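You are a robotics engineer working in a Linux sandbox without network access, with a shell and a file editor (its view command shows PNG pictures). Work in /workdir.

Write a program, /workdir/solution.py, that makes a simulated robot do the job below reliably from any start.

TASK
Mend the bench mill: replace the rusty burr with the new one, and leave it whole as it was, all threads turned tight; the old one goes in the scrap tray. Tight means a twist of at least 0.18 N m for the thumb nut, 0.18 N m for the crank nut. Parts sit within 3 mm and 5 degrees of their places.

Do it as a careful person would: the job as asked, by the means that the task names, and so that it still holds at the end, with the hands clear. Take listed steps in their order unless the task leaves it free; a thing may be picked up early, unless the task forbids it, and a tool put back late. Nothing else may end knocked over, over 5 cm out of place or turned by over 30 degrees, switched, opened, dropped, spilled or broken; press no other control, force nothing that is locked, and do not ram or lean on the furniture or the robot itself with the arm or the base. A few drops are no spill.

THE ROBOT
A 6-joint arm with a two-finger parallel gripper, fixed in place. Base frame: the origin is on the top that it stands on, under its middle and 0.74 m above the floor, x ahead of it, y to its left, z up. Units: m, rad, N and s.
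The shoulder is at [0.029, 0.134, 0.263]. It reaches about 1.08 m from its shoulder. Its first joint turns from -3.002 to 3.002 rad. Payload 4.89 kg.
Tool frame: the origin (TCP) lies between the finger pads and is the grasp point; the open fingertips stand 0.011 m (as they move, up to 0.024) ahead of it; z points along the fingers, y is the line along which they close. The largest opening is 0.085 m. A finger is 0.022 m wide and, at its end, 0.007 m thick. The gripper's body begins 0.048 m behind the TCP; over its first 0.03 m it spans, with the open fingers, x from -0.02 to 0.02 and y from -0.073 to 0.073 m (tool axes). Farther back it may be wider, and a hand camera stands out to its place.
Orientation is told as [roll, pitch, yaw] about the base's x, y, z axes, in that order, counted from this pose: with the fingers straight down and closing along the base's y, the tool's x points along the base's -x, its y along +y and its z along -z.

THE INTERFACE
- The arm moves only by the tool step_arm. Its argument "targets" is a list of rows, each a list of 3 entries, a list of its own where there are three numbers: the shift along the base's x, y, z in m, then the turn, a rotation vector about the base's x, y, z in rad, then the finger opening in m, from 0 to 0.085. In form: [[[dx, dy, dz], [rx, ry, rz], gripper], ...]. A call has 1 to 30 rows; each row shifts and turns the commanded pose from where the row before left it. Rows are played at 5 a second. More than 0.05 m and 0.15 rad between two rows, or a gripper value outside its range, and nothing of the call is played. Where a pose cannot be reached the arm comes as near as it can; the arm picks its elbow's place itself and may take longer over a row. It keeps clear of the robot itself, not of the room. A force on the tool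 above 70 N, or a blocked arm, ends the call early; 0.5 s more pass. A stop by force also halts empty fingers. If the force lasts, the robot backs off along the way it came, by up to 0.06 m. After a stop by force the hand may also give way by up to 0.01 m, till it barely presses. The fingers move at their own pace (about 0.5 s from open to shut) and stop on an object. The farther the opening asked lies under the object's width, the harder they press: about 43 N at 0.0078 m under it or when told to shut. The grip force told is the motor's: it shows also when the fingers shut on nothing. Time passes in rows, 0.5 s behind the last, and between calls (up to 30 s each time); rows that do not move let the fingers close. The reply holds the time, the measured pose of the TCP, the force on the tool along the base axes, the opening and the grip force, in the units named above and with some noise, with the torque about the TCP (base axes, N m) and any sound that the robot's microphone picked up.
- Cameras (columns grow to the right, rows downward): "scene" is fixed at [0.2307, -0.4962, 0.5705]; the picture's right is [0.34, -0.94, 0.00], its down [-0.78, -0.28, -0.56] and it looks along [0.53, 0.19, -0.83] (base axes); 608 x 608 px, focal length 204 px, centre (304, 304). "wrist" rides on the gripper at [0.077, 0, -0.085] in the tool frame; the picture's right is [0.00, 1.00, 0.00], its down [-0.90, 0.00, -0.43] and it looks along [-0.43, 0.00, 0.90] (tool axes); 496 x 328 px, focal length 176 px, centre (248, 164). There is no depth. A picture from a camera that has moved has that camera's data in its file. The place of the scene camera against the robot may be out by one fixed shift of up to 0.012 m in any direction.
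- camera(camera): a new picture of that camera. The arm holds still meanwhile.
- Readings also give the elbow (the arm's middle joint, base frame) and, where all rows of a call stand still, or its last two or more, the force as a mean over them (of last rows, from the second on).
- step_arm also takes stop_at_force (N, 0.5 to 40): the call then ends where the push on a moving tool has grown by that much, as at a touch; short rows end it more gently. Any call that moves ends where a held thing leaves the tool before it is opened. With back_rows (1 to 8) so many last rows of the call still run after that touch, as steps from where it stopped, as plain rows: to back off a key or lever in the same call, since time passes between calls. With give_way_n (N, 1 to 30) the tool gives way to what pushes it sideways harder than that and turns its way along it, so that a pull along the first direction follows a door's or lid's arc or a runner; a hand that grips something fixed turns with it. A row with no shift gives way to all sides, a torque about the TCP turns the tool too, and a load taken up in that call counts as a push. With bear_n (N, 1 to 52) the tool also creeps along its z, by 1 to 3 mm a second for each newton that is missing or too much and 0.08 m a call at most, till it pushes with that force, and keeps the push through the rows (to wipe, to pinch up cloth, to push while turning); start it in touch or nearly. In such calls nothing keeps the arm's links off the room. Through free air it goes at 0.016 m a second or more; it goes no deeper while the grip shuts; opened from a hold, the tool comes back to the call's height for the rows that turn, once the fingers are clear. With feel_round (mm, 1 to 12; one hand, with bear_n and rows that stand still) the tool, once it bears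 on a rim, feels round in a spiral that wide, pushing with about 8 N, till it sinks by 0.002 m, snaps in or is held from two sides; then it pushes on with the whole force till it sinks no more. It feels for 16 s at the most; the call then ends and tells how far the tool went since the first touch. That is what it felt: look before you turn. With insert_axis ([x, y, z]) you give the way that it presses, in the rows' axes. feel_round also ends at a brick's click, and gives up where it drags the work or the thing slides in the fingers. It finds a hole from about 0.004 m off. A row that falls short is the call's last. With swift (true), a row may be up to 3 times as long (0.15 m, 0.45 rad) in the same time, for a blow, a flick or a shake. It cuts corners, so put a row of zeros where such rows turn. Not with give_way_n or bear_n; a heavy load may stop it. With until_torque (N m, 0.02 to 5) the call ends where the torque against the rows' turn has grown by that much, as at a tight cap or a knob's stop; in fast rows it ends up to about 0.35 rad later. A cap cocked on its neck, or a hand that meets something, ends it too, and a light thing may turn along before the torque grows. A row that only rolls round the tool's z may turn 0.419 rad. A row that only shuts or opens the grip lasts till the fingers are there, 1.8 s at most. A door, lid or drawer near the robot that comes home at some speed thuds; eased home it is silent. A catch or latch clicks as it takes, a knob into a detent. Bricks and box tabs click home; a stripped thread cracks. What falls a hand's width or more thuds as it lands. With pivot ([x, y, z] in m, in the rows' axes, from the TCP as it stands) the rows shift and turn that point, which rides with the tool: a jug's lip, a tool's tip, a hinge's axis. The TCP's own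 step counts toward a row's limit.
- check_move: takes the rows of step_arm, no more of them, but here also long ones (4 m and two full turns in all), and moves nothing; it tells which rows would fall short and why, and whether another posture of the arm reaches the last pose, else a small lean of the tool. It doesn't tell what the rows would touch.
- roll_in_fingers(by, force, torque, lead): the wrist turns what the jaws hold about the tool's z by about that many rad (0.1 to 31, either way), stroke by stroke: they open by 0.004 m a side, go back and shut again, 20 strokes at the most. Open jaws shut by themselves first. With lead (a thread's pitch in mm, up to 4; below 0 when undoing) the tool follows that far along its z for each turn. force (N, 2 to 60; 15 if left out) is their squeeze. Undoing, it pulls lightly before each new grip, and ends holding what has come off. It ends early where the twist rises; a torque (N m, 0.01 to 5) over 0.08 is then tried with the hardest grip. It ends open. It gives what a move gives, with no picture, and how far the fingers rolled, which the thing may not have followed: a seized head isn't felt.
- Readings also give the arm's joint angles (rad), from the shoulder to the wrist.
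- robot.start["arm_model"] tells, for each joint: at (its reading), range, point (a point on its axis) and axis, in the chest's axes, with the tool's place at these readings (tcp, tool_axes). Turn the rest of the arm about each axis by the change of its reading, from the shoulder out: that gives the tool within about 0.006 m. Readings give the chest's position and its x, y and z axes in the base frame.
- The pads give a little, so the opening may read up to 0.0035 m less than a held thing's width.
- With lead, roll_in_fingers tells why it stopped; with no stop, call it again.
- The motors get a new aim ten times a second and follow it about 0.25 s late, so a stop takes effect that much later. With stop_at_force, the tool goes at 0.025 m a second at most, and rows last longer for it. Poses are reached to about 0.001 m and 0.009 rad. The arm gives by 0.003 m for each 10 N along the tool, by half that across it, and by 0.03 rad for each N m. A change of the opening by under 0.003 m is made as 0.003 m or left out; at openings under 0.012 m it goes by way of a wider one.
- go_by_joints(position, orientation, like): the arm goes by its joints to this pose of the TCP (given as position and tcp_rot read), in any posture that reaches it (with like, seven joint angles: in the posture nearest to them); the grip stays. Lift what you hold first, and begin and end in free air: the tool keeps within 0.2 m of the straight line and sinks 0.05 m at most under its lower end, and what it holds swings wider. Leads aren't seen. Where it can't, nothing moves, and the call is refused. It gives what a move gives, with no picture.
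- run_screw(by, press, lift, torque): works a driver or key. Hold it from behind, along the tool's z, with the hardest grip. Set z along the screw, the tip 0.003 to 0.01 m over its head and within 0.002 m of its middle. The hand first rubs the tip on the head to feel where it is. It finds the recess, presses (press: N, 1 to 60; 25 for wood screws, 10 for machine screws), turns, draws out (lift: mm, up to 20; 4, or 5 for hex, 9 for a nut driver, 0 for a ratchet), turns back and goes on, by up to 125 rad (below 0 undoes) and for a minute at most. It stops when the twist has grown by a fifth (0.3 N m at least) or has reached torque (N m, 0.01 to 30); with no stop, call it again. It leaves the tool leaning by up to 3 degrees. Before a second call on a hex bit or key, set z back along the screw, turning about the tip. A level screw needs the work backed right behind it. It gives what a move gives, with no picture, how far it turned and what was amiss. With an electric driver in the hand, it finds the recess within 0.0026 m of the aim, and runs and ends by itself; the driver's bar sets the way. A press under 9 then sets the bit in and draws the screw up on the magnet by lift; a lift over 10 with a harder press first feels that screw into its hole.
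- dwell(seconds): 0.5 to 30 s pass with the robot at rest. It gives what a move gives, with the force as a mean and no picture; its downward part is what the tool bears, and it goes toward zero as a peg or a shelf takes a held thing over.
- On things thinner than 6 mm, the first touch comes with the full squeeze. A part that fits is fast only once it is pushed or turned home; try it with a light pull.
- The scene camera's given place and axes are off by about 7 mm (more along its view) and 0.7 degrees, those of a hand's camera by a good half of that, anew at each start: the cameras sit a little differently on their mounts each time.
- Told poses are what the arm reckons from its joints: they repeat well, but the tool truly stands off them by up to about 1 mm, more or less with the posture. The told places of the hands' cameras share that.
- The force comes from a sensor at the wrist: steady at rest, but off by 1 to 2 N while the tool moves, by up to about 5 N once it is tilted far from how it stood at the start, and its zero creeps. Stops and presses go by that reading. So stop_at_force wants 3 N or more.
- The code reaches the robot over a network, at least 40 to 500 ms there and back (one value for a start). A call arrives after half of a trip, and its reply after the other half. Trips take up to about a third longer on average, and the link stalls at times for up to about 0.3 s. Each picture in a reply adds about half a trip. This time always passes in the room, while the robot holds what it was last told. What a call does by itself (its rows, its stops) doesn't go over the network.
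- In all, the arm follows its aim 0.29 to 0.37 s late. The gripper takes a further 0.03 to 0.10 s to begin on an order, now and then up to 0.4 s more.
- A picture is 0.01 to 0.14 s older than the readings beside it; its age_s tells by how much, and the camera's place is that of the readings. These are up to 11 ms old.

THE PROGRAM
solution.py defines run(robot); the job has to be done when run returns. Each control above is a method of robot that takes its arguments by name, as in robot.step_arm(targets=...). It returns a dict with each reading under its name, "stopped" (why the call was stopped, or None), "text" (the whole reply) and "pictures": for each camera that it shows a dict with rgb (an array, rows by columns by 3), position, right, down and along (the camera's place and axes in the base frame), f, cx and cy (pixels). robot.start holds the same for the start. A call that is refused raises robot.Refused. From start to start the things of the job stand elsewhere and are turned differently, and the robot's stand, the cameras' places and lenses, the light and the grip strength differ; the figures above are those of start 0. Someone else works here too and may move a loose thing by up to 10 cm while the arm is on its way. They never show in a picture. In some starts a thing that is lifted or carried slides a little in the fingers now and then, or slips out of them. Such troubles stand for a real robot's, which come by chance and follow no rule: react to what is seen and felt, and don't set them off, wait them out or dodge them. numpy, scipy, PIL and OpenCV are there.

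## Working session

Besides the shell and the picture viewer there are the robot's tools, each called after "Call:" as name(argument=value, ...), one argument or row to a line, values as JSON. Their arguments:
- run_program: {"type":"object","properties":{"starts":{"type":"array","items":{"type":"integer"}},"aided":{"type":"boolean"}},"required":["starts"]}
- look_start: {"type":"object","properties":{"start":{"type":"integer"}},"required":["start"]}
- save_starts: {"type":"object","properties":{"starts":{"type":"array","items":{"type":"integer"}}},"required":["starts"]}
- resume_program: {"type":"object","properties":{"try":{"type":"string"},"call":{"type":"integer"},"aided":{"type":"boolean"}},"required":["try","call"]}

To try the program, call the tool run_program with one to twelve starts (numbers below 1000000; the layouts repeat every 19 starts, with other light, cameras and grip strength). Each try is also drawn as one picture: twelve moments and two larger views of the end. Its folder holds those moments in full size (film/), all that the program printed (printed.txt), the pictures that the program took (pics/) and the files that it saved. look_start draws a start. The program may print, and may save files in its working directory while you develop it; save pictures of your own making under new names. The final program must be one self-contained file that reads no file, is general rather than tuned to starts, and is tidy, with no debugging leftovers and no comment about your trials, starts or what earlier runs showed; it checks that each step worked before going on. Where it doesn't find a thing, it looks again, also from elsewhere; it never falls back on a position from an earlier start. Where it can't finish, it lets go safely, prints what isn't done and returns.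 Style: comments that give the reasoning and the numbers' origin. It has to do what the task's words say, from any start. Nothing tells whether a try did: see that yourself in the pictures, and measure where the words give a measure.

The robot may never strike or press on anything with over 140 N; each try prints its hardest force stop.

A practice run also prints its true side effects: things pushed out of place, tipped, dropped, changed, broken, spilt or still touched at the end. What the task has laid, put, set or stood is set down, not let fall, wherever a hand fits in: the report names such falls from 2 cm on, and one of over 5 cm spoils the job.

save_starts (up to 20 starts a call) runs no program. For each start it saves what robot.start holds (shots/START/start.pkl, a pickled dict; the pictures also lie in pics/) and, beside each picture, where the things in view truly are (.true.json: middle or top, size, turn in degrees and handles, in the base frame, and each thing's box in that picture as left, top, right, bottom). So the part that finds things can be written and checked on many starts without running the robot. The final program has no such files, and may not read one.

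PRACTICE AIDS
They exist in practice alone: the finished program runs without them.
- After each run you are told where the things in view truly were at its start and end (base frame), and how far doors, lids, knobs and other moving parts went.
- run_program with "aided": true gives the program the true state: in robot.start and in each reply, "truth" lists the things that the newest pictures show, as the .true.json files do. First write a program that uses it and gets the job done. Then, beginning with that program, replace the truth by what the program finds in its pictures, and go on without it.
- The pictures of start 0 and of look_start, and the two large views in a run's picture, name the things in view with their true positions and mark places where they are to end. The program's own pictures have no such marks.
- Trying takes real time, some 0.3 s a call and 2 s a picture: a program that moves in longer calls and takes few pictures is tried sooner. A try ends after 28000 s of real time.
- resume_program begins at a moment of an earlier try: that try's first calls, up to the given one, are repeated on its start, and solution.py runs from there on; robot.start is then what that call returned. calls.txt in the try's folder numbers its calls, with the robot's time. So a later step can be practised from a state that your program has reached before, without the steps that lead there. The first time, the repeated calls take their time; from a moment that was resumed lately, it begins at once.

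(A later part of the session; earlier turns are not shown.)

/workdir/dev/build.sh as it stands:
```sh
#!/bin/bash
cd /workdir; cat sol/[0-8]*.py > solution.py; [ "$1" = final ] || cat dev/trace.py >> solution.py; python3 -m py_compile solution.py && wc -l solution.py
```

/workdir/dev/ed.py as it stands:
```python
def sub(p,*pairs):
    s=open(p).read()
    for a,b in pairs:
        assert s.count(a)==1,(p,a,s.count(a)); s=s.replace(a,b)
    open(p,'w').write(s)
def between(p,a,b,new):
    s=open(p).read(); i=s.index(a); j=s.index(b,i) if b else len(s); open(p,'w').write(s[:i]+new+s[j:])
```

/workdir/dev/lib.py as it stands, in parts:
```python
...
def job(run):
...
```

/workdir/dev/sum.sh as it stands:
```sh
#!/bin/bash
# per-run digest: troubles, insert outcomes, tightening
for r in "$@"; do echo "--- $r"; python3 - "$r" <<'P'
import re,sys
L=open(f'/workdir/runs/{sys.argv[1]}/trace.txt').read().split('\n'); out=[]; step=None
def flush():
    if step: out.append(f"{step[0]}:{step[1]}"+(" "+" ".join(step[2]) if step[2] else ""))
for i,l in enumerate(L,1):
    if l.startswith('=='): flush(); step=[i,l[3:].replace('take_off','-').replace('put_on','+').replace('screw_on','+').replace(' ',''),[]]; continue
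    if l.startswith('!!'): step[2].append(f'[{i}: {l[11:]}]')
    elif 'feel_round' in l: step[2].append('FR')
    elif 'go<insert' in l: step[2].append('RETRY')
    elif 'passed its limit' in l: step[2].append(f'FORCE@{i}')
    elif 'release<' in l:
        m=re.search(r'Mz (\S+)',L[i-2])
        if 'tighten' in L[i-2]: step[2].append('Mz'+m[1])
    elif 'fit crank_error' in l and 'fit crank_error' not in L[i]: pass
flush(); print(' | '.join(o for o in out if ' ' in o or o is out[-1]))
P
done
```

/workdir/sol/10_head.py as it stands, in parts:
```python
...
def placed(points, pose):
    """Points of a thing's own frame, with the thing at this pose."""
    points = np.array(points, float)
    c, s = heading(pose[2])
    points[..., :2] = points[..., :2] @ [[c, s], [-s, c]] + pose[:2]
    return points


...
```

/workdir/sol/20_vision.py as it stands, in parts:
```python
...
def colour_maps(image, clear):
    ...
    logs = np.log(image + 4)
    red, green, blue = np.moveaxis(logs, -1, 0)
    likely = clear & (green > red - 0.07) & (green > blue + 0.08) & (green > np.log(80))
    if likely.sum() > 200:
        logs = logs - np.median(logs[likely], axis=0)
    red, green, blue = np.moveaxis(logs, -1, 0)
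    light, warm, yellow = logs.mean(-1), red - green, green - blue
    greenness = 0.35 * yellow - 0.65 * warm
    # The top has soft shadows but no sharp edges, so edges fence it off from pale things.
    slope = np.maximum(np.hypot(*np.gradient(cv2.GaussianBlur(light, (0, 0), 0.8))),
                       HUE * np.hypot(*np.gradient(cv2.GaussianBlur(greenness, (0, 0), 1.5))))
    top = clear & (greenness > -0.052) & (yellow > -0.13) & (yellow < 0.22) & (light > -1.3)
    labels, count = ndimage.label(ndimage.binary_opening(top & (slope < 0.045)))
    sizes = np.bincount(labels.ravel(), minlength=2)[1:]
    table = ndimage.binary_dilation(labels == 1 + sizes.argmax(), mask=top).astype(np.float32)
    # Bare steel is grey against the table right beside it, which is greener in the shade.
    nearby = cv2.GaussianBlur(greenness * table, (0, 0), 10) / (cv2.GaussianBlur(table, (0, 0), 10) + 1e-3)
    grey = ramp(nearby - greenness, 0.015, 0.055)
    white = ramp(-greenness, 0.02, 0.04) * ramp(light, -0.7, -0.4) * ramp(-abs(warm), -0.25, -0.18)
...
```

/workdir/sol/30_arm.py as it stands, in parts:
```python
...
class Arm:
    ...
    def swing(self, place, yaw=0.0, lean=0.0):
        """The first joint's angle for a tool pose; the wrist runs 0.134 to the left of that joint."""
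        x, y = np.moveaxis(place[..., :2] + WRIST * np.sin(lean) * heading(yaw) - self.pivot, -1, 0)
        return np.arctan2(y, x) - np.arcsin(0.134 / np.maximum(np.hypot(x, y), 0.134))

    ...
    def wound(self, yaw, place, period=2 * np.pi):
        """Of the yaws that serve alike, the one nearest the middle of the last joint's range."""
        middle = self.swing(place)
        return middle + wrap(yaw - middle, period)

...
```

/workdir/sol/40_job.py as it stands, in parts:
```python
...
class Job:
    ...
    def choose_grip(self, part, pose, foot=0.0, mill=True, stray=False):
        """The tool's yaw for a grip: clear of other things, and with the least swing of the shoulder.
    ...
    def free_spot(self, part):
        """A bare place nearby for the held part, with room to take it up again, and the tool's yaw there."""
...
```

```bash
cd /workdir && python3 - <<'E'
exec(open('dev/ed.py').read())
sub('sol/20_vision.py',
("""    # The top has soft shadows but no sharp edges, so edges fence it off from pale things.
""","""    # The top has soft shadows but no sharp edges, so edges fence it off from pale things.
    # An edge may lie in the hue alone, whose steps are about a fifth of those in brightness.
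"""),("HUE * np","5 * np"))
E
dev/build.sh && python3 -m pyflakes solution.py 2>/dev/null | head; ls runs; cat dev/maps.py | head -30
```

```text
1495 solution.py
002_start8
003_start0
004_start0
005_start0
006_start0
007_start0
008_start0
009_start0
010_start0
011_start0
012_start0
013_start1
013_start18
014_start0
015_start19
015_start20
015_start21
015_start22
015_start23
015_start24
015_start25
015_start26
015_start27
015_start28
016_start8
017_start20
017_start24
018_start41
018_start46
018_start47
018_start53
019_start46
020_start41
020_start46
020_start47
020_start53
021_start53
022_start100
022_start101
022_start102
022_start105
022_start106
022_start109
023_start100
023_start101
023_start102
023_start105
024_start105
024_start106
025_start105
025_start106
026_start100
026_start101
027_start100
027_start101
028_start106
028_start8
029_start8
030_start100
030_start101
031_start200
031_start201
031_start202
031_start203
031_start204
031_start205
031_start206
031_start207
031_start208
031_start209
exec(open('/workdir/dev/lib.py').read())
RUNS=['017_start20', '017_start24', '020_start41', '020_start46', '020_start47', '020_start53', '030_start100', '030_start101', '023_start102', '025_start105', '028_start106', '031_start200', '031_start201', '031_start202', '031_start203', '031_start204', '031_start205', '031_start207', '031_start208', '031_start209']
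def tile(j,r,size=230):
    H=j.bench.fixed.copy(); k=H.shape[0]
    im=cv2.applyColorMap((H/0.3*255).astype(np.uint8),cv2.COLORMAP_JET); im[j.bench.inside==0]=60
    im=np.ascontiguousarray(cv2.resize(im,(size,size),interpolation=cv2.INTER_AREA)[::-1,::-1]); cv2.putText(im,r[4:],(3,12),0,0.4,(255,255,255)); return im
```

```bash
cd /workdir && cat > /tmp/t1.py <<'E'
exec(open('/workdir/dev/maps.py').read())
import time
for r in ['031_start201','031_start202','031_start203','031_start204','028_start106','031_start207']:
    t=time.time(); j=job(r); t1=time.time()-t
    j.blocked=[]
    burr=j.old_burr
    for p in j.stack: p.where='lost'
    t=time.time()
    try:
        y=j.choose_grip(burr,j.mill,burr.seat[2],mill=False); a='seat yaw %.0f'%np.degrees(y)
    except Trouble as e: a=str(e)
    t2=time.time()-t; t=time.time(); burr.where='hand'
    try:
        y=j.choose_grip(burr,j.tray,0.03); b='tray yaw %.0f (swing %.0f)'%(np.degrees(y),np.degrees(j.arm.swing(j.tray)))
    except Trouble as e: b=str(e)
    t3=time.time()-t
    burr.where='mill'
    for p in j.stack: p.where='mill'
    out=[]; t=time.time()
    for p in j.stack:
        j.arm.aim=np.append(placed(p.seat,j.mill)[:2],0.25); j.arm.yaw=j.arm.wound(j.mill[2],j.mill,np.pi); p.where='hand'; p.turn=j.arm.yaw-j.mill[2]
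        try:
            pl,y=j.free_spot(p); p.where='table'; p.pose=np.append(pl,y-p.turn); out.append((pl*1e3).round().tolist())
        except Trouble as e: out.append(str(e)); p.where='lost'
    print(r,'%.1f %.1f %.1f %.1f'%(t1,t2,t3,time.time()-t),j.crowded,(j.mill*[1e3,1e3,57.3]).round(),(j.tray*[1e3,1e3,57.3]).round(),a,b,out)
E
python3 /tmp/t1.py
```

```text
031_start201 0.5 0.1 0.1 0.2 False [ 468. -349.   13.] [ 693. -379.    0.] seat yaw -5 tray yaw -41 (swing -41) [[468.0, -489.0], [528.0, -469.0], [328.0, -249.0], [388.0, -509.0], [288.0, -169.0]]
031_start202 0.4 0.1 0.1 0.1 False [ 491. -351.  314.] [ 751. -326.    0.] seat yaw -3 tray yaw -45 (swing -35) [[391.0, -451.0], [611.0, -271.0], [631.0, -471.0], [351.0, -251.0], [291.0, -351.0]]
031_start203 0.4 0.1 0.1 0.2 False [ 423. -287.   -2.] [ 653. -327.    0.] seat yaw 5 tray yaw -40 (swing -40) [[423.0, -427.0], [503.0, -427.0], [463.0, -487.0], [283.0, -167.0], [203.0, -227.0]]
031_start204 0.4 0.1 0.0 0.1 False [ 505. -276.   -3.] [ 750. -326.    0.] seat yaw 3 tray yaw -55 (swing -35) [[505.0, -416.0], [405.0, -396.0], [625.0, -396.0], [345.0, -176.0], [545.0, -516.0]]
028_start106 0.4 0.1 0.0 0.1 False [ 469. -348.   13.] [ 699. -378.    0.] seat yaw -5 tray yaw -11 (swing -41) [[469.0, -488.0], [529.0, -468.0], [329.0, -248.0], [369.0, -488.0], [289.0, -168.0]]
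031_start207 0.4 0.1 0.1 0.2 True [ 410. -400.  327.] [ 650. -380.    0.] seat yaw -3 tray yaw -34 (swing -44) [[550.0, -520.0], [610.0, -500.0], [710.0, -260.0], [770.0, -280.0], [350.0, -540.0]]
```

Call:
run_program(
  starts=[201,203,206,202,8,204],
  aided=true,
)

```text
start 201: the program ran to its end; ended at 1309 s after 528 calls; force stops 0; side effects: none; picture: runs/032_start201/film.png
truly, at the start (base frame, m): bench mill middle [0.468, -0.348, 0.089], turned 13.0 degrees; grinding cone middle [0.468, -0.348, 0.086], turned 13.0 degrees; burr middle [0.268, -0.341, 0.011], turned 102.0 degrees; copper hopper middle [0.468, -0.348, 0.123], turned 13.0 degrees; mill crank middle [0.459, -0.307, 0.173], turned 103.0 degrees; thumb nut middle [0.398, -0.365, 0.112], turned 13.0 degrees; thumb nut middle [0.538, -0.331, 0.112], turned 13.0 degrees; crank nut middle [0.468, -0.348, 0.174], turned 13.0 degrees; rusty burr middle [0.468, -0.348, 0.087], turned 13.0 degrees; burr scrap top [0.702, -0.38, 0.004], turned 0.0 degrees; scrap tray middle [0.702, -0.38, 0.013], turned 0.0 degrees; leaflet middle [0.645, -0.07, 0.133], turned -1.0 degrees; white grounds cup middle [0.587, -0.595, 0.019], turned -14.0 degrees
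truly, at the end (base frame, m): bench mill middle [0.468, -0.347, 0.089], turned 13.0 degrees; grinding cone middle [0.468, -0.347, 0.086], turned 13.0 degrees; burr middle [0.468, -0.346, 0.087], turned 25.0 degrees; copper hopper middle [0.467, -0.347, 0.123], turned 13.0 degrees; mill crank middle [0.458, -0.306, 0.172], turned 102.0 degrees; thumb nut middle [0.398, -0.363, 0.112], turned -10.0 degrees; thumb nut middle [0.538, -0.331, 0.112], turned 32.0 degrees; crank nut middle [0.468, -0.347, 0.174], turned -167.0 degrees; rusty burr middle [0.702, -0.378, 0.015], turned -3.0 degrees; burr scrap top [0.702, -0.38, 0.004], turned 0.0 degrees; leaflet middle [0.645, -0.07, 0.133], turned -1.0 degrees
The mill has its new burr and is whole again; the rusty burr is in the tray.
sim end 1308.9

start 203: the program ran to its end; ended at 2105 s after 1005 calls; force stops 0; side effects: none; picture: runs/032_start203/film.png
truly, at the start (base frame, m): bench mill middle [0.423, -0.287, 0.089], turned -2.0 degrees; grinding cone middle [0.423, -0.287, 0.086], turned -2.0 degrees; burr middle [0.307, -0.491, 0.011], turned -45.0 degrees; copper hopper middle [0.423, -0.287, 0.123], turned -2.0 degrees; mill crank middle [0.424, -0.245, 0.173], turned 88.0 degrees; thumb nut middle [0.351, -0.285, 0.112], turned -2.0 degrees; thumb nut middle [0.495, -0.289, 0.112], turned -2.0 degrees; crank nut middle [0.423, -0.287, 0.174], turned -2.0 degrees; rusty burr middle [0.423, -0.287, 0.087], turned -2.0 degrees; burr scrap top [0.652, -0.33, 0.004], turned 0.0 degrees
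truly, at the end (base frame, m): bench mill middle [0.422, -0.287, 0.089], turned -2.0 degrees; grinding cone middle [0.422, -0.287, 0.086], turned -2.0 degrees; burr middle [0.277, -0.556, 0.011], turned -61.0 degrees; copper hopper middle [0.221, -0.529, 0.04], turned -59.0 degrees; mill crank middle [0.302, -0.125, 0.019], turned 90.0 degrees; thumb nut middle [0.501, -0.447, 0.008], turned 39.0 degrees; thumb nut middle [0.164, -0.566, 0.008], turned -96.0 degrees; crank nut middle [0.444, -0.445, 0.008], turned -162.0 degrees; rusty burr middle [0.422, -0.287, 0.087], turned -2.0 degrees; burr scrap top [0.652, -0.33, 0.004], turned 0.0 degrees; leaflet middle [0.635, -0.029, 0.133], turned 11.0 degrees
Trouble: the thumb nut slipped out of the fingers.
Trouble: the hopper slipped out of the fingers.
Trouble: the hopper is nowhere to be seen.
Trouble: the hopper is nowhere to be seen.
Trouble: the hopper is nowhere to be seen.
Trouble: the hopper is nowhere to be seen.
Trouble: the hopper is nowhere to be seen.
Trouble: the hopper is nowhere to be seen.
Trouble: the hopper is nowhere to be seen.
Trouble: the hopper is nowhere to be seen.
Trouble: the hopper is nowhere to be seen.
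Trouble: the hopper is nowhere to be seen.
Trouble: the hopper is nowhere to be seen.
Trouble: the hopper is nowhere to be seen.
Trouble: the hopper is nowhere to be seen.
Trouble: the hopper is nowhere to be seen.
Trouble: the hopper is nowhere to be seen.
The job is not done: eight tries at a step failed. crank nut: table, not mill, crank: table, not mill, thumb nut: table, not mill, thumb nut: table, not mill, hopper: lost, not mill, rusty burr: mill, not tray, new burr: table, not mill
sim end 2104.7

start 206: the program ran to its end; ended at 1717 s after 628 calls; force stops 0; side effects: none; picture: runs/032_start206/film.png
truly, at the start (base frame, m): bench mill middle [0.462, -0.275, 0.089], turned -13.0 degrees; burr middle [0.26, -0.313, 0.011], turned -108.0 degrees; copper hopper middle [0.462, -0.275, 0.123], turned -13.0 degrees; mill crank middle [0.472, -0.233, 0.173], turned 77.0 degrees; thumb nut middle [0.392, -0.258, 0.112], turned -13.0 degrees; thumb nut middle [0.532, -0.292, 0.112], turned -13.0 degrees; crank nut middle [0.462, -0.275, 0.174], turned -13.0 degrees; rusty burr middle [0.462, -0.275, 0.087], turned -13.0 degrees; burr scrap top [0.752, -0.33, 0.004], turned 0.0 degrees
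truly, at the end (base frame, m): bench mill middle [0.461, -0.274, 0.089], turned -14.0 degrees; burr middle [0.462, -0.274, 0.087], turned -109.0 degrees; copper hopper middle [0.461, -0.274, 0.123], turned -14.0 degrees; mill crank middle [0.469, -0.233, 0.172], turned 79.0 degrees; thumb nut middle [0.391, -0.257, 0.112], turned -99.0 degrees; thumb nut middle [0.531, -0.291, 0.112], turned -180.0 degrees; crank nut middle [0.461, -0.274, 0.174], turned 41.0 degrees; rusty burr middle [0.752, -0.328, 0.015], turned -9.0 degrees; burr scrap top [0.752, -0.33, 0.004], turned 0.0 degrees; leaflet middle [0.756, 0.023, 0.133], turned 1.0 degrees
The mill has its new burr and is whole again; the rusty burr is in the tray.
sim end 1716.4

start 202: the program ran to its end; ended at 1455 s after 571 calls; force stops 0; side effects: none; picture: runs/032_start202/film.png
truly, at the start (base frame, m): bench mill middle [0.491, -0.35, 0.089], turned -46.0 degrees; grinding cone middle [0.491, -0.35, 0.086], turned -46.0 degrees; burr middle [0.258, -0.474, 0.011], turned -59.0 degrees; copper hopper middle [0.491, -0.35, 0.123], turned -46.0 degrees; mill crank middle [0.522, -0.32, 0.173], turned 44.0 degrees; thumb nut middle [0.441, -0.298, 0.112], turned -46.0 degrees; thumb nut middle [0.541, -0.402, 0.112], turned -46.0 degrees; crank nut middle [0.491, -0.35, 0.174], turned -46.0 degrees; rusty burr middle [0.491, -0.35, 0.087], turned -46.0 degrees; burr scrap top [0.752, -0.33, 0.004], turned 0.0 degrees; leaflet middle [0.615, -0.059, 0.133], turned 2.0 degrees
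truly, at the end (base frame, m): bench mill middle [0.491, -0.349, 0.089], turned -46.0 degrees; burr middle [0.491, -0.349, 0.087], turned 40.0 degrees; copper hopper middle [0.491, -0.349, 0.123], turned -46.0 degrees; mill crank middle [0.522, -0.321, 0.172], turned 42.0 degrees; thumb nut middle [0.441, -0.297, 0.112], turned -32.0 degrees; thumb nut middle [0.541, -0.401, 0.112], turned -69.0 degrees; crank nut middle [0.491, -0.349, 0.174], turned 152.0 degrees; rusty burr middle [0.752, -0.329, 0.015], turned -58.0 degrees; burr scrap top [0.752, -0.33, 0.004], turned 0.0 degrees; leaflet middle [0.615, -0.059, 0.133], turned 2.0 degrees
The mill has its new burr and is whole again; the rusty burr is in the tray.
sim end 1455.0

start 8: the program ran to its end; ended at 1408 s after 500 calls; force stops 0; side effects: none; picture: runs/032_start8/film.png
truly, at the start (base frame, m): bench mill middle [0.426, -0.368, 0.089], turned 45.0 degrees; grinding cone middle [0.426, -0.367, 0.086], turned 45.0 degrees; burr middle [0.228, -0.217, 0.011], turned 166.0 degrees; copper hopper middle [0.426, -0.367, 0.123], turned 45.0 degrees; mill crank middle [0.396, -0.338, 0.172], turned 135.0 degrees; thumb nut middle [0.375, -0.419, 0.112], turned 45.0 degrees; thumb nut middle [0.477, -0.316, 0.112], turned 45.0 degrees; crank nut middle [0.426, -0.368, 0.174], turned 45.0 degrees; burr scrap top [0.652, -0.33, 0.004], turned 0.0 degrees; leaflet middle [0.444, 0.002, 0.133], turned 3.0 degrees
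truly, at the end (base frame, m): bench mill middle [0.424, -0.366, 0.089], turned 45.0 degrees; grinding cone middle [0.424, -0.365, 0.086], turned 45.0 degrees; burr middle [0.424, -0.366, 0.087], turned 117.0 degrees; copper hopper middle [0.424, -0.366, 0.123], turned 45.0 degrees; mill crank middle [0.394, -0.336, 0.172], turned 135.0 degrees; thumb nut middle [0.373, -0.417, 0.112], turned 96.0 degrees; thumb nut middle [0.475, -0.314, 0.112], turned 59.0 degrees; crank nut middle [0.424, -0.366, 0.174], turned -172.0 degrees; rusty burr middle [0.65, -0.331, 0.015], turned 45.0 degrees; burr scrap top [0.652, -0.33, 0.004], turned 0.0 degrees; leaflet middle [0.489, -0.027, 0.133], turned 8.0 degrees
The mill has its new burr and is whole again; the rusty burr is in the tray.
sim end 1408.0

start 204: the program ran to its end; ended at 1571 s after 603 calls; force stops 0; side effects: none; picture: runs/032_start204/film.png
truly, at the start (base frame, m): bench mill middle [0.505, -0.275, 0.089], turned -4.0 degrees; burr middle [0.418, -0.522, 0.011], turned -90.0 degrees; copper hopper middle [0.505, -0.275, 0.123], turned -4.0 degrees; mill crank middle [0.508, -0.233, 0.173], turned 86.0 degrees; thumb nut middle [0.433, -0.271, 0.112], turned -4.0 degrees; thumb nut middle [0.577, -0.28, 0.112], turned -4.0 degrees; crank nut middle [0.505, -0.275, 0.174], turned -4.0 degrees; rusty burr middle [0.505, -0.275, 0.087], turned -4.0 degrees; burr scrap top [0.752, -0.33, 0.004], turned 0.0 degrees
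truly, at the end (base frame, m): bench mill middle [0.505, -0.273, 0.089], turned -4.0 degrees; burr middle [0.505, -0.273, 0.087], turned -90.0 degrees; copper hopper middle [0.505, -0.274, 0.123], turned -4.0 degrees; mill crank middle [0.508, -0.232, 0.172], turned 85.0 degrees; thumb nut middle [0.433, -0.269, 0.112], turned -32.0 degrees; thumb nut middle [0.577, -0.278, 0.112], turned 86.0 degrees; crank nut middle [0.505, -0.273, 0.174], turned -153.0 degrees; rusty burr middle [0.75, -0.334, 0.015], turned -4.0 degrees; burr scrap top [0.752, -0.33, 0.004], turned 0.0 degrees; leaflet middle [0.654, -0.013, 0.133], turned -12.0 degrees
The mill has its new burr and is whole again; the rusty burr is in the tray.
sim end 1570.7
```

View /workdir/runs/032_start203/film.png

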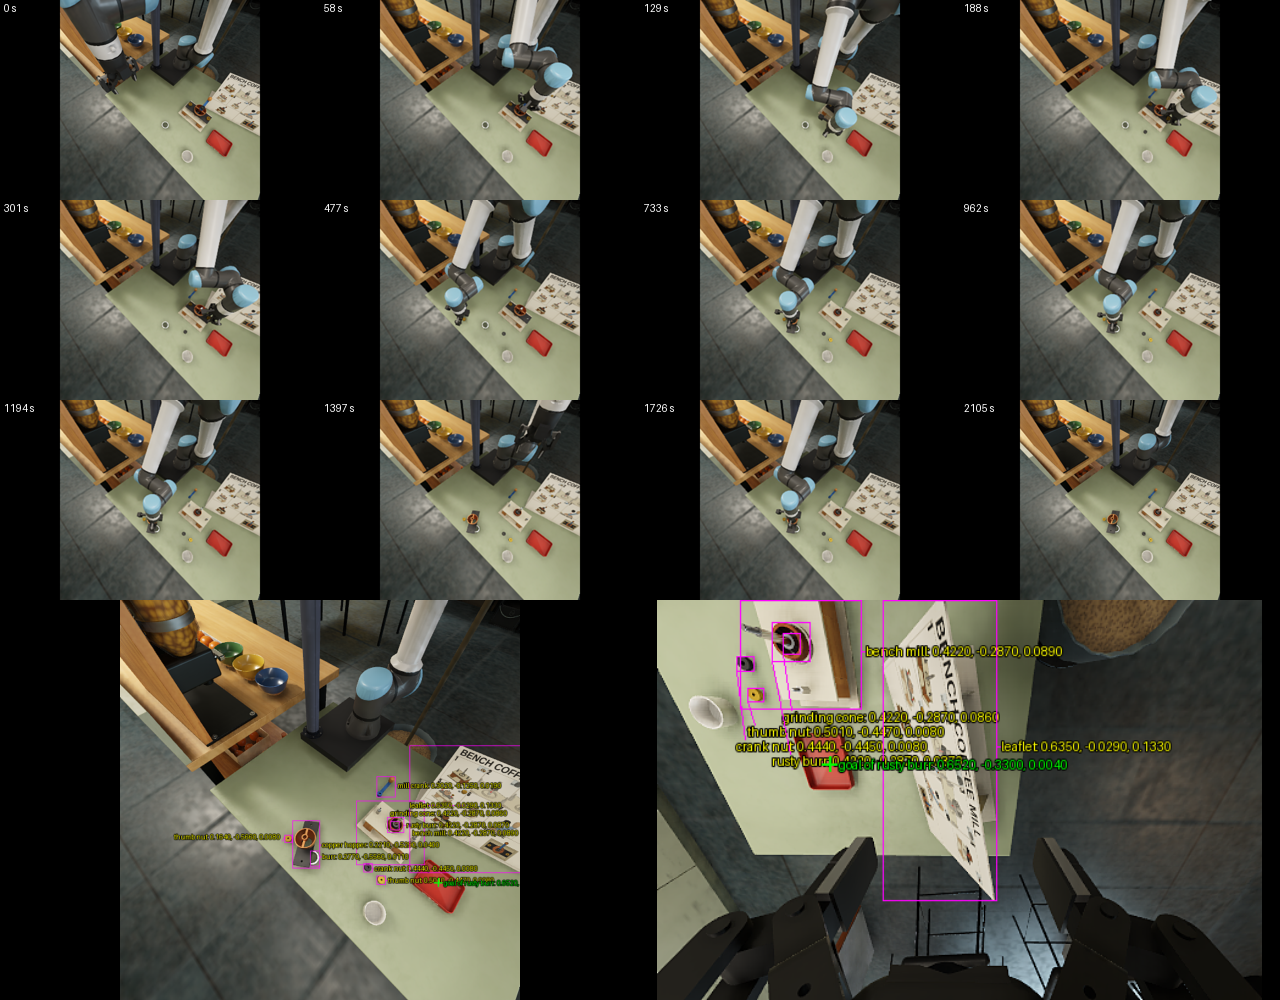

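```bash
cd /workdir && dev/sum.sh 032_start203 032_start201 032_start206 032_start202 032_start8 032_start204 | cut -c1-900; grep -n "hopper slipped" runs/032_start203/trace.txt; grep -o "#[0-9]* PIC [a-z_<]*\|('leaflet'[^)]*)" runs/032_start8/trace.txt | grep -B1 leaflet
```

```text
--- 032_start203
94:-thumbnut [161: the thumb nut slipped out of the fingers] | 890:-hopper [909: the hopper slipped out of the fingers] [1031: the hopper is nowhere to be seen] [1151: the hopper is nowhere to be seen] [1302: the hopper is nowhere to be seen] [1422: the hopper is nowhere to be seen] [1542: the hopper is nowhere to be seen] [1662: the hopper is nowhere to be seen] [1782: the hopper is nowhere to be seen] [1783: eight tries at a step failed] | 1788:-hopper [1907: the hopper is nowhere to be seen] [2027: the hopper is nowhere to be seen] [2177: the hopper is nowhere to be seen] [2329: the hopper is nowhere to be seen] [2481: the hopper is nowhere to be seen] [2603: the hopper is nowhere to be seen] [2754: the hopper is nowhere to be seen] [2905: the hopper is nowhere to be seen] [2906: eight tries at a step failed] | 2907:withdraw
--- 032_start201
354:+thumbnut Mz0.37 | 452:+thumbnut Mz0.3 | 560:+crank FR | 676:+cranknut Mz0.29 | 758:withdraw
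--- 032_start206
354:+thumbnut Mz0.28 | 446:+thumbnut Mz0.4 | 588:+cranknut FR Mz0.3 | 703:+crank FR | 751:+cranknut Mz0.28 | 826:withdraw
--- 032_start202
358:+thumbnut FR Mz0.33 | 476:+thumbnut Mz0.36 | 609:+cranknut Mz0.29 | 700:withdraw
--- 032_start8
370:+thumbnut Mz0.27 | 464:+thumbnut Mz0.26 | 589:+cranknut Mz0.26 | 665:withdraw
--- 032_start204
327:+hopper FR | 358:+thumbnut Mz0.31 | 491:+thumbnut FR Mz0.27 | 635:+cranknut Mz0.26 | 722:withdraw
909:!! TROUBLE the hopper slipped out of the fingers
#2 PIC survey<persist
('leaflet', [0.444, 0.002, 0.133], 3.0, 0)
--
#7 PIC survey<persist
('leaflet', [0.456, -0.002, 0.133], 4.0, 0)
--
#12 PIC survey<persist
('leaflet', [0.465, -0.006, 0.133], 4.0, 0)
--
#57 PIC hover<take_off
('leaflet', [0.466, -0.006, 0.133], 4.0, 0)
#69 PIC hover<take_off
('leaflet', [0.467, -0.007, 0.133], 4.0, 0)
#141 PIC hover<take_off
('leaflet', [0.475, -0.016, 0.133], 6.0, 0)
#212 PIC hover<take_off
('leaflet', [0.477, -0.016, 0.133], 6.0, 0)
--
#227 PIC look_at<lookouts
('leaflet', [0.489, -0.027, 0.133], 8.0, 0)
```

```bash
cd /workdir && grep -n "^#212 \|^#227 " runs/032_start8/trace.txt | cut -c1-60; awk '/^#196 /,/^#232 /' runs/032_start8/trace.txt | sed -e 's/  */ /g' | cut -c1-200
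```

```text
251:#212 PIC hover<take_off ('bench mill', [0.425, -0.367, 0
279:#227 PIC look_at<lookouts ('copper hopper', [0.305, -0.5
#196 588.8 on_thread<unscrew [ 375.1 -417.8 137.7] [-0.004, 0.0, -1.571] F [-0.2, -1.4, -8.0] Mz 0.02 w 0.0259 j1 -1.183 
#197 593.9 unscrew<take_off [ 374.9 -417.8 138.1] [0.002, 0.002, -1.569] F [-0.1, 0.0, 0.5] Mz -0.01 w 0.0259 j1 -1.185 
#198 595.1 on_thread<unscrew [ 374.9 -417.8 138.1] [0.002, 0.002, -1.569] F [0.4, -1.4, -8.2] Mz 0.01 w 0.0259 j1 -1.185 
#199 600.2 unscrew<take_off [ 375. -417.7 138.1] [0.0, 0.002, -1.569] F [-0.9, 0.3, 0.6] Mz 0.02 w 0.0259 j1 -1.185 
#200 601.5 on_thread<unscrew [ 375. -417.9 141.4] [0.002, 0.002, -1.569] F [-0.5, 0.3, -0.4] Mz 0.02 w 0.0259 j1 -1.185 
#201 603.1 feel_to<feel_to [ 375.3 -417.7 147. ] [0.002, 0.002, -1.569] F [-0.5, 0.3, 0.2] Mz 0.01 w 0.0259 j1 -1.185 stop_at_force 
#202 604.4 feel_to<feel_to [ 375.1 -418.1 145. ] [0.002, 0.002, -1.569] F [-0.5, 0.0, 0.3] Mz 0.02 w 0.0259 j1 -1.185 stop_at_force 
#203 605.7 go<go_height [ 374.9 -417.8 154.6] [0.002, 0.0, -1.569] F [-0.3, 0.0, -0.8] Mz 0.03 w 0.0259 j1 -1.183 
#205 609.2 go<travel [ 666. -467.1 181.2] [0.0, -0.002, -1.365] F [-0.7, 0.5, -0.2] Mz 0.02 w 0.0259 j1 -0.833 
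#206 616.2 feel_to<feel_to [ 665.6 -467.3 92.6] [0.0, -0.002, -1.365] F [-0.7, 0.0, -0.2] Mz 0.02 w 0.0259 j1 -0.833 stop_at_force 
#207 618.7 feel_to<feel_to [ 665.7 -467.6 71.7] [0.0, -0.002, -1.365] F [-0.4, 0.2, 0.1] Mz 0.04 w 0.0259 j1 -0.833 stop_at_force 
#208 623.0 feel_to<feel_to [ 666.1 -467.9 28.1] [0.0, -0.002, -1.365] F [-0.3, -0.3, 1.3] Mz 0.04 w 0.0259 j1 -0.833 stop_at_force stopped in row 17: the force on the tool changed by as much as was as
#209 624.5 set_down<park [ 666.1 -467.9 28.1] [0.0, -0.002, -1.365] F [-0.4, 0.0, 0.4] Mz 0.03 w 0.0396 j1 -0.833 
#210 625.9 go<go_height [ 665.1 -467.3 75.8] [0.0, -0.002, -1.365] F [-0.5, -0.2, 0.4] Mz 0.03 w 0.0396 j1 -0.833 
== take_off hopper
#211 630.2 go<travel [ 426.2 -366.6 250.1] [0.003, 0.007, -2.342] F [0.0, -0.2, 0.6] Mz 0.03 w 0.0848 j1 -1.051 
#212 PIC hover<take_off ('bench mill', [0.425, -0.367, 0.089], 45.0, 0) ('grinding cone', [0.425, -0.367, 0.086], 45.0, 0) ('copper hopper', [0.425, -0.367, 0.123], 45.0, 0) ('thumb nut', [0.666, -0.4
 fit hover<take_off [ 426.4 -367. 45.5] -> [ 425.34 -366.87 45.32] 0.98 
#213 632.1 go<reach_in [ 424.9 -366.8 250.1] [0.003, 0.007, -2.342] F [-0.4, 0.0, 0.8] Mz 0.03 w 0.0848 j1 -1.054 
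#214 639.1 feel_to<feel_to [ 425.1 -366.9 161.7] [0.003, 0.007, -2.342] F [-0.2, 0.3, 0.4] Mz 0.04 w 0.0848 j1 -1.054 stop_at_force 
#215 641.2 feel_to<feel_to [ 424.7 -366.6 146.7] [0.003, 0.007, -2.342] F [-0.3, 0.4, 0.7] Mz 0.03 w 0.0848 j1 -1.054 stop_at_force 
#216 PIC see_between_fingers<take_off
 fit see_between_fingers<take_off [ 425.3 -366.9 45.3] -> [ 425.43 -366.83 45.21] 0.98 
 fit see_between_fingers<take_off [ 428.3 -366.9 45.3] -> [ 425.43 -366.83 45.21] 0.98 
 fit see_between_fingers<take_off [ 426.8 -364.3 45.3] -> [ 425.42 -366.83 45.21] 0.98 
 fit see_between_fingers<take_off [ 423.8 -364.3 45.3] -> [ 425.43 -366.83 45.21] 0.98 
 fit see_between_fingers<take_off [ 422.3 -366.9 45.3] -> [ 425.43 -366.82 45.21] 0.98 
 fit see_between_fingers<take_off [ 423.8 -369.5 45.3] -> [ 425.43 -366.82 45.21] 0.98 
 fit see_between_fingers<take_off [ 426.8 -369.5 45.3] -> [ 425.43 -366.83 45.21] 0.98 
#217 643.4 grasp<take_off [ 424.7 -366.7 146.8] [0.003, 0.007, -2.342] F [-0.4, 0.0, 1.5] Mz 0.05 w 0.076 j1 -1.054 
#218 646.5 feel_to<feel_to [ 424.7 -366.5 176.6] [0.003, 0.007, -2.342] F [-0.6, 0.4, -3.5] Mz 0.01 w 0.076 j1 -1.054 stop_at_force 
#219 647.9 go<go_height [ 424.7 -366.3 239. ] [0.003, 0.007, -2.342] F [-0.7, 0.2, -4.2] Mz 0.03 w 0.076 j1 -1.054 
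#221 655.5 go<travel [ 306. -507.6 116.3] [-0.002, 0.007, -0.834] F [-0.5, 0.4, -3.7] Mz 0.03 w 0.076 j1 -1.358 
#222 657.2 go<travel [ 305.1 -507. 94.2] [-0.002, 0.007, -0.836] F [-0.4, 0.3, -3.7] Mz 0.03 w 0.076 j1 -1.36 
#223 661.6 feel_to<feel_to [ 305.8 -507.8 48.8] [0.0, 0.007, -0.834] F [-0.3, -0.3, -1.9] Mz 0.01 w 0.076 j1 -1.36 stop_at_force stopped in row 18: the force on the tool changed by as much as was aske
#224 663.1 set_down<park [ 305.8 -507.7 48.8] [0.0, 0.007, -0.836] F [-0.3, 0.7, 0.7] Mz 0.03 w 0.0851 j1 -1.358 
#225 664.5 go<go_height [ 305.8 -507. 99. ] [0.0, 0.005, -0.836] F [-0.4, 0.4, 0.2] Mz 0.01 w 0.0851 j1 -1.358 
== take_off crank nut
== take_off crank
== take_off thumb nut
== take_off thumb nut
== take_off hopper
== scrap rusty burr
#226 669.6 go<travel [ 690.1 -247.8 300.2] [0.003, -0.005, -2.079] F [-0.9, 0.0, 0.4] Mz 0.03 w 0.0851 j1 -0.572 
#227 PIC look_at<lookouts ('copper hopper', [0.305, -0.507, 0.025], 132.0, 0) ('leaflet', [0.489, -0.027, 0.133], 8.0, 0)
 search find_tray<scrap_in_tray [(0.92, [650.0, -331.0, 10.0])]
#229 674.4 go<travel [ 424.8 -366.1 250.2] [0.0, 0.626, -1.574] F [-0.1, -0.7, 0.0] Mz 0.0 w 0.0851 j1 -1.164 
#230 PIC hover<take_off
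 fit hover<take_off [ 425.3 -366.9 45.3] -> [ 425.16 -366.96 45.18] 1.00 
#231 677.0 go<reach_in [ 425.5 -368.9 250.2] [0.0, 0.626, -1.574] F [-0.4, -0.5, 0.3] Mz -0.03 w 0.0652 j1 -1.166 
#232 684.0 feel_to<feel_to [ 425.2 -369.3 161.4] [0.0, 0.626, -1.574] F [-0.6, -0.6, 0.6] Mz -0.05 w 0.0652 j1 -1.166 stop_at_force 
```

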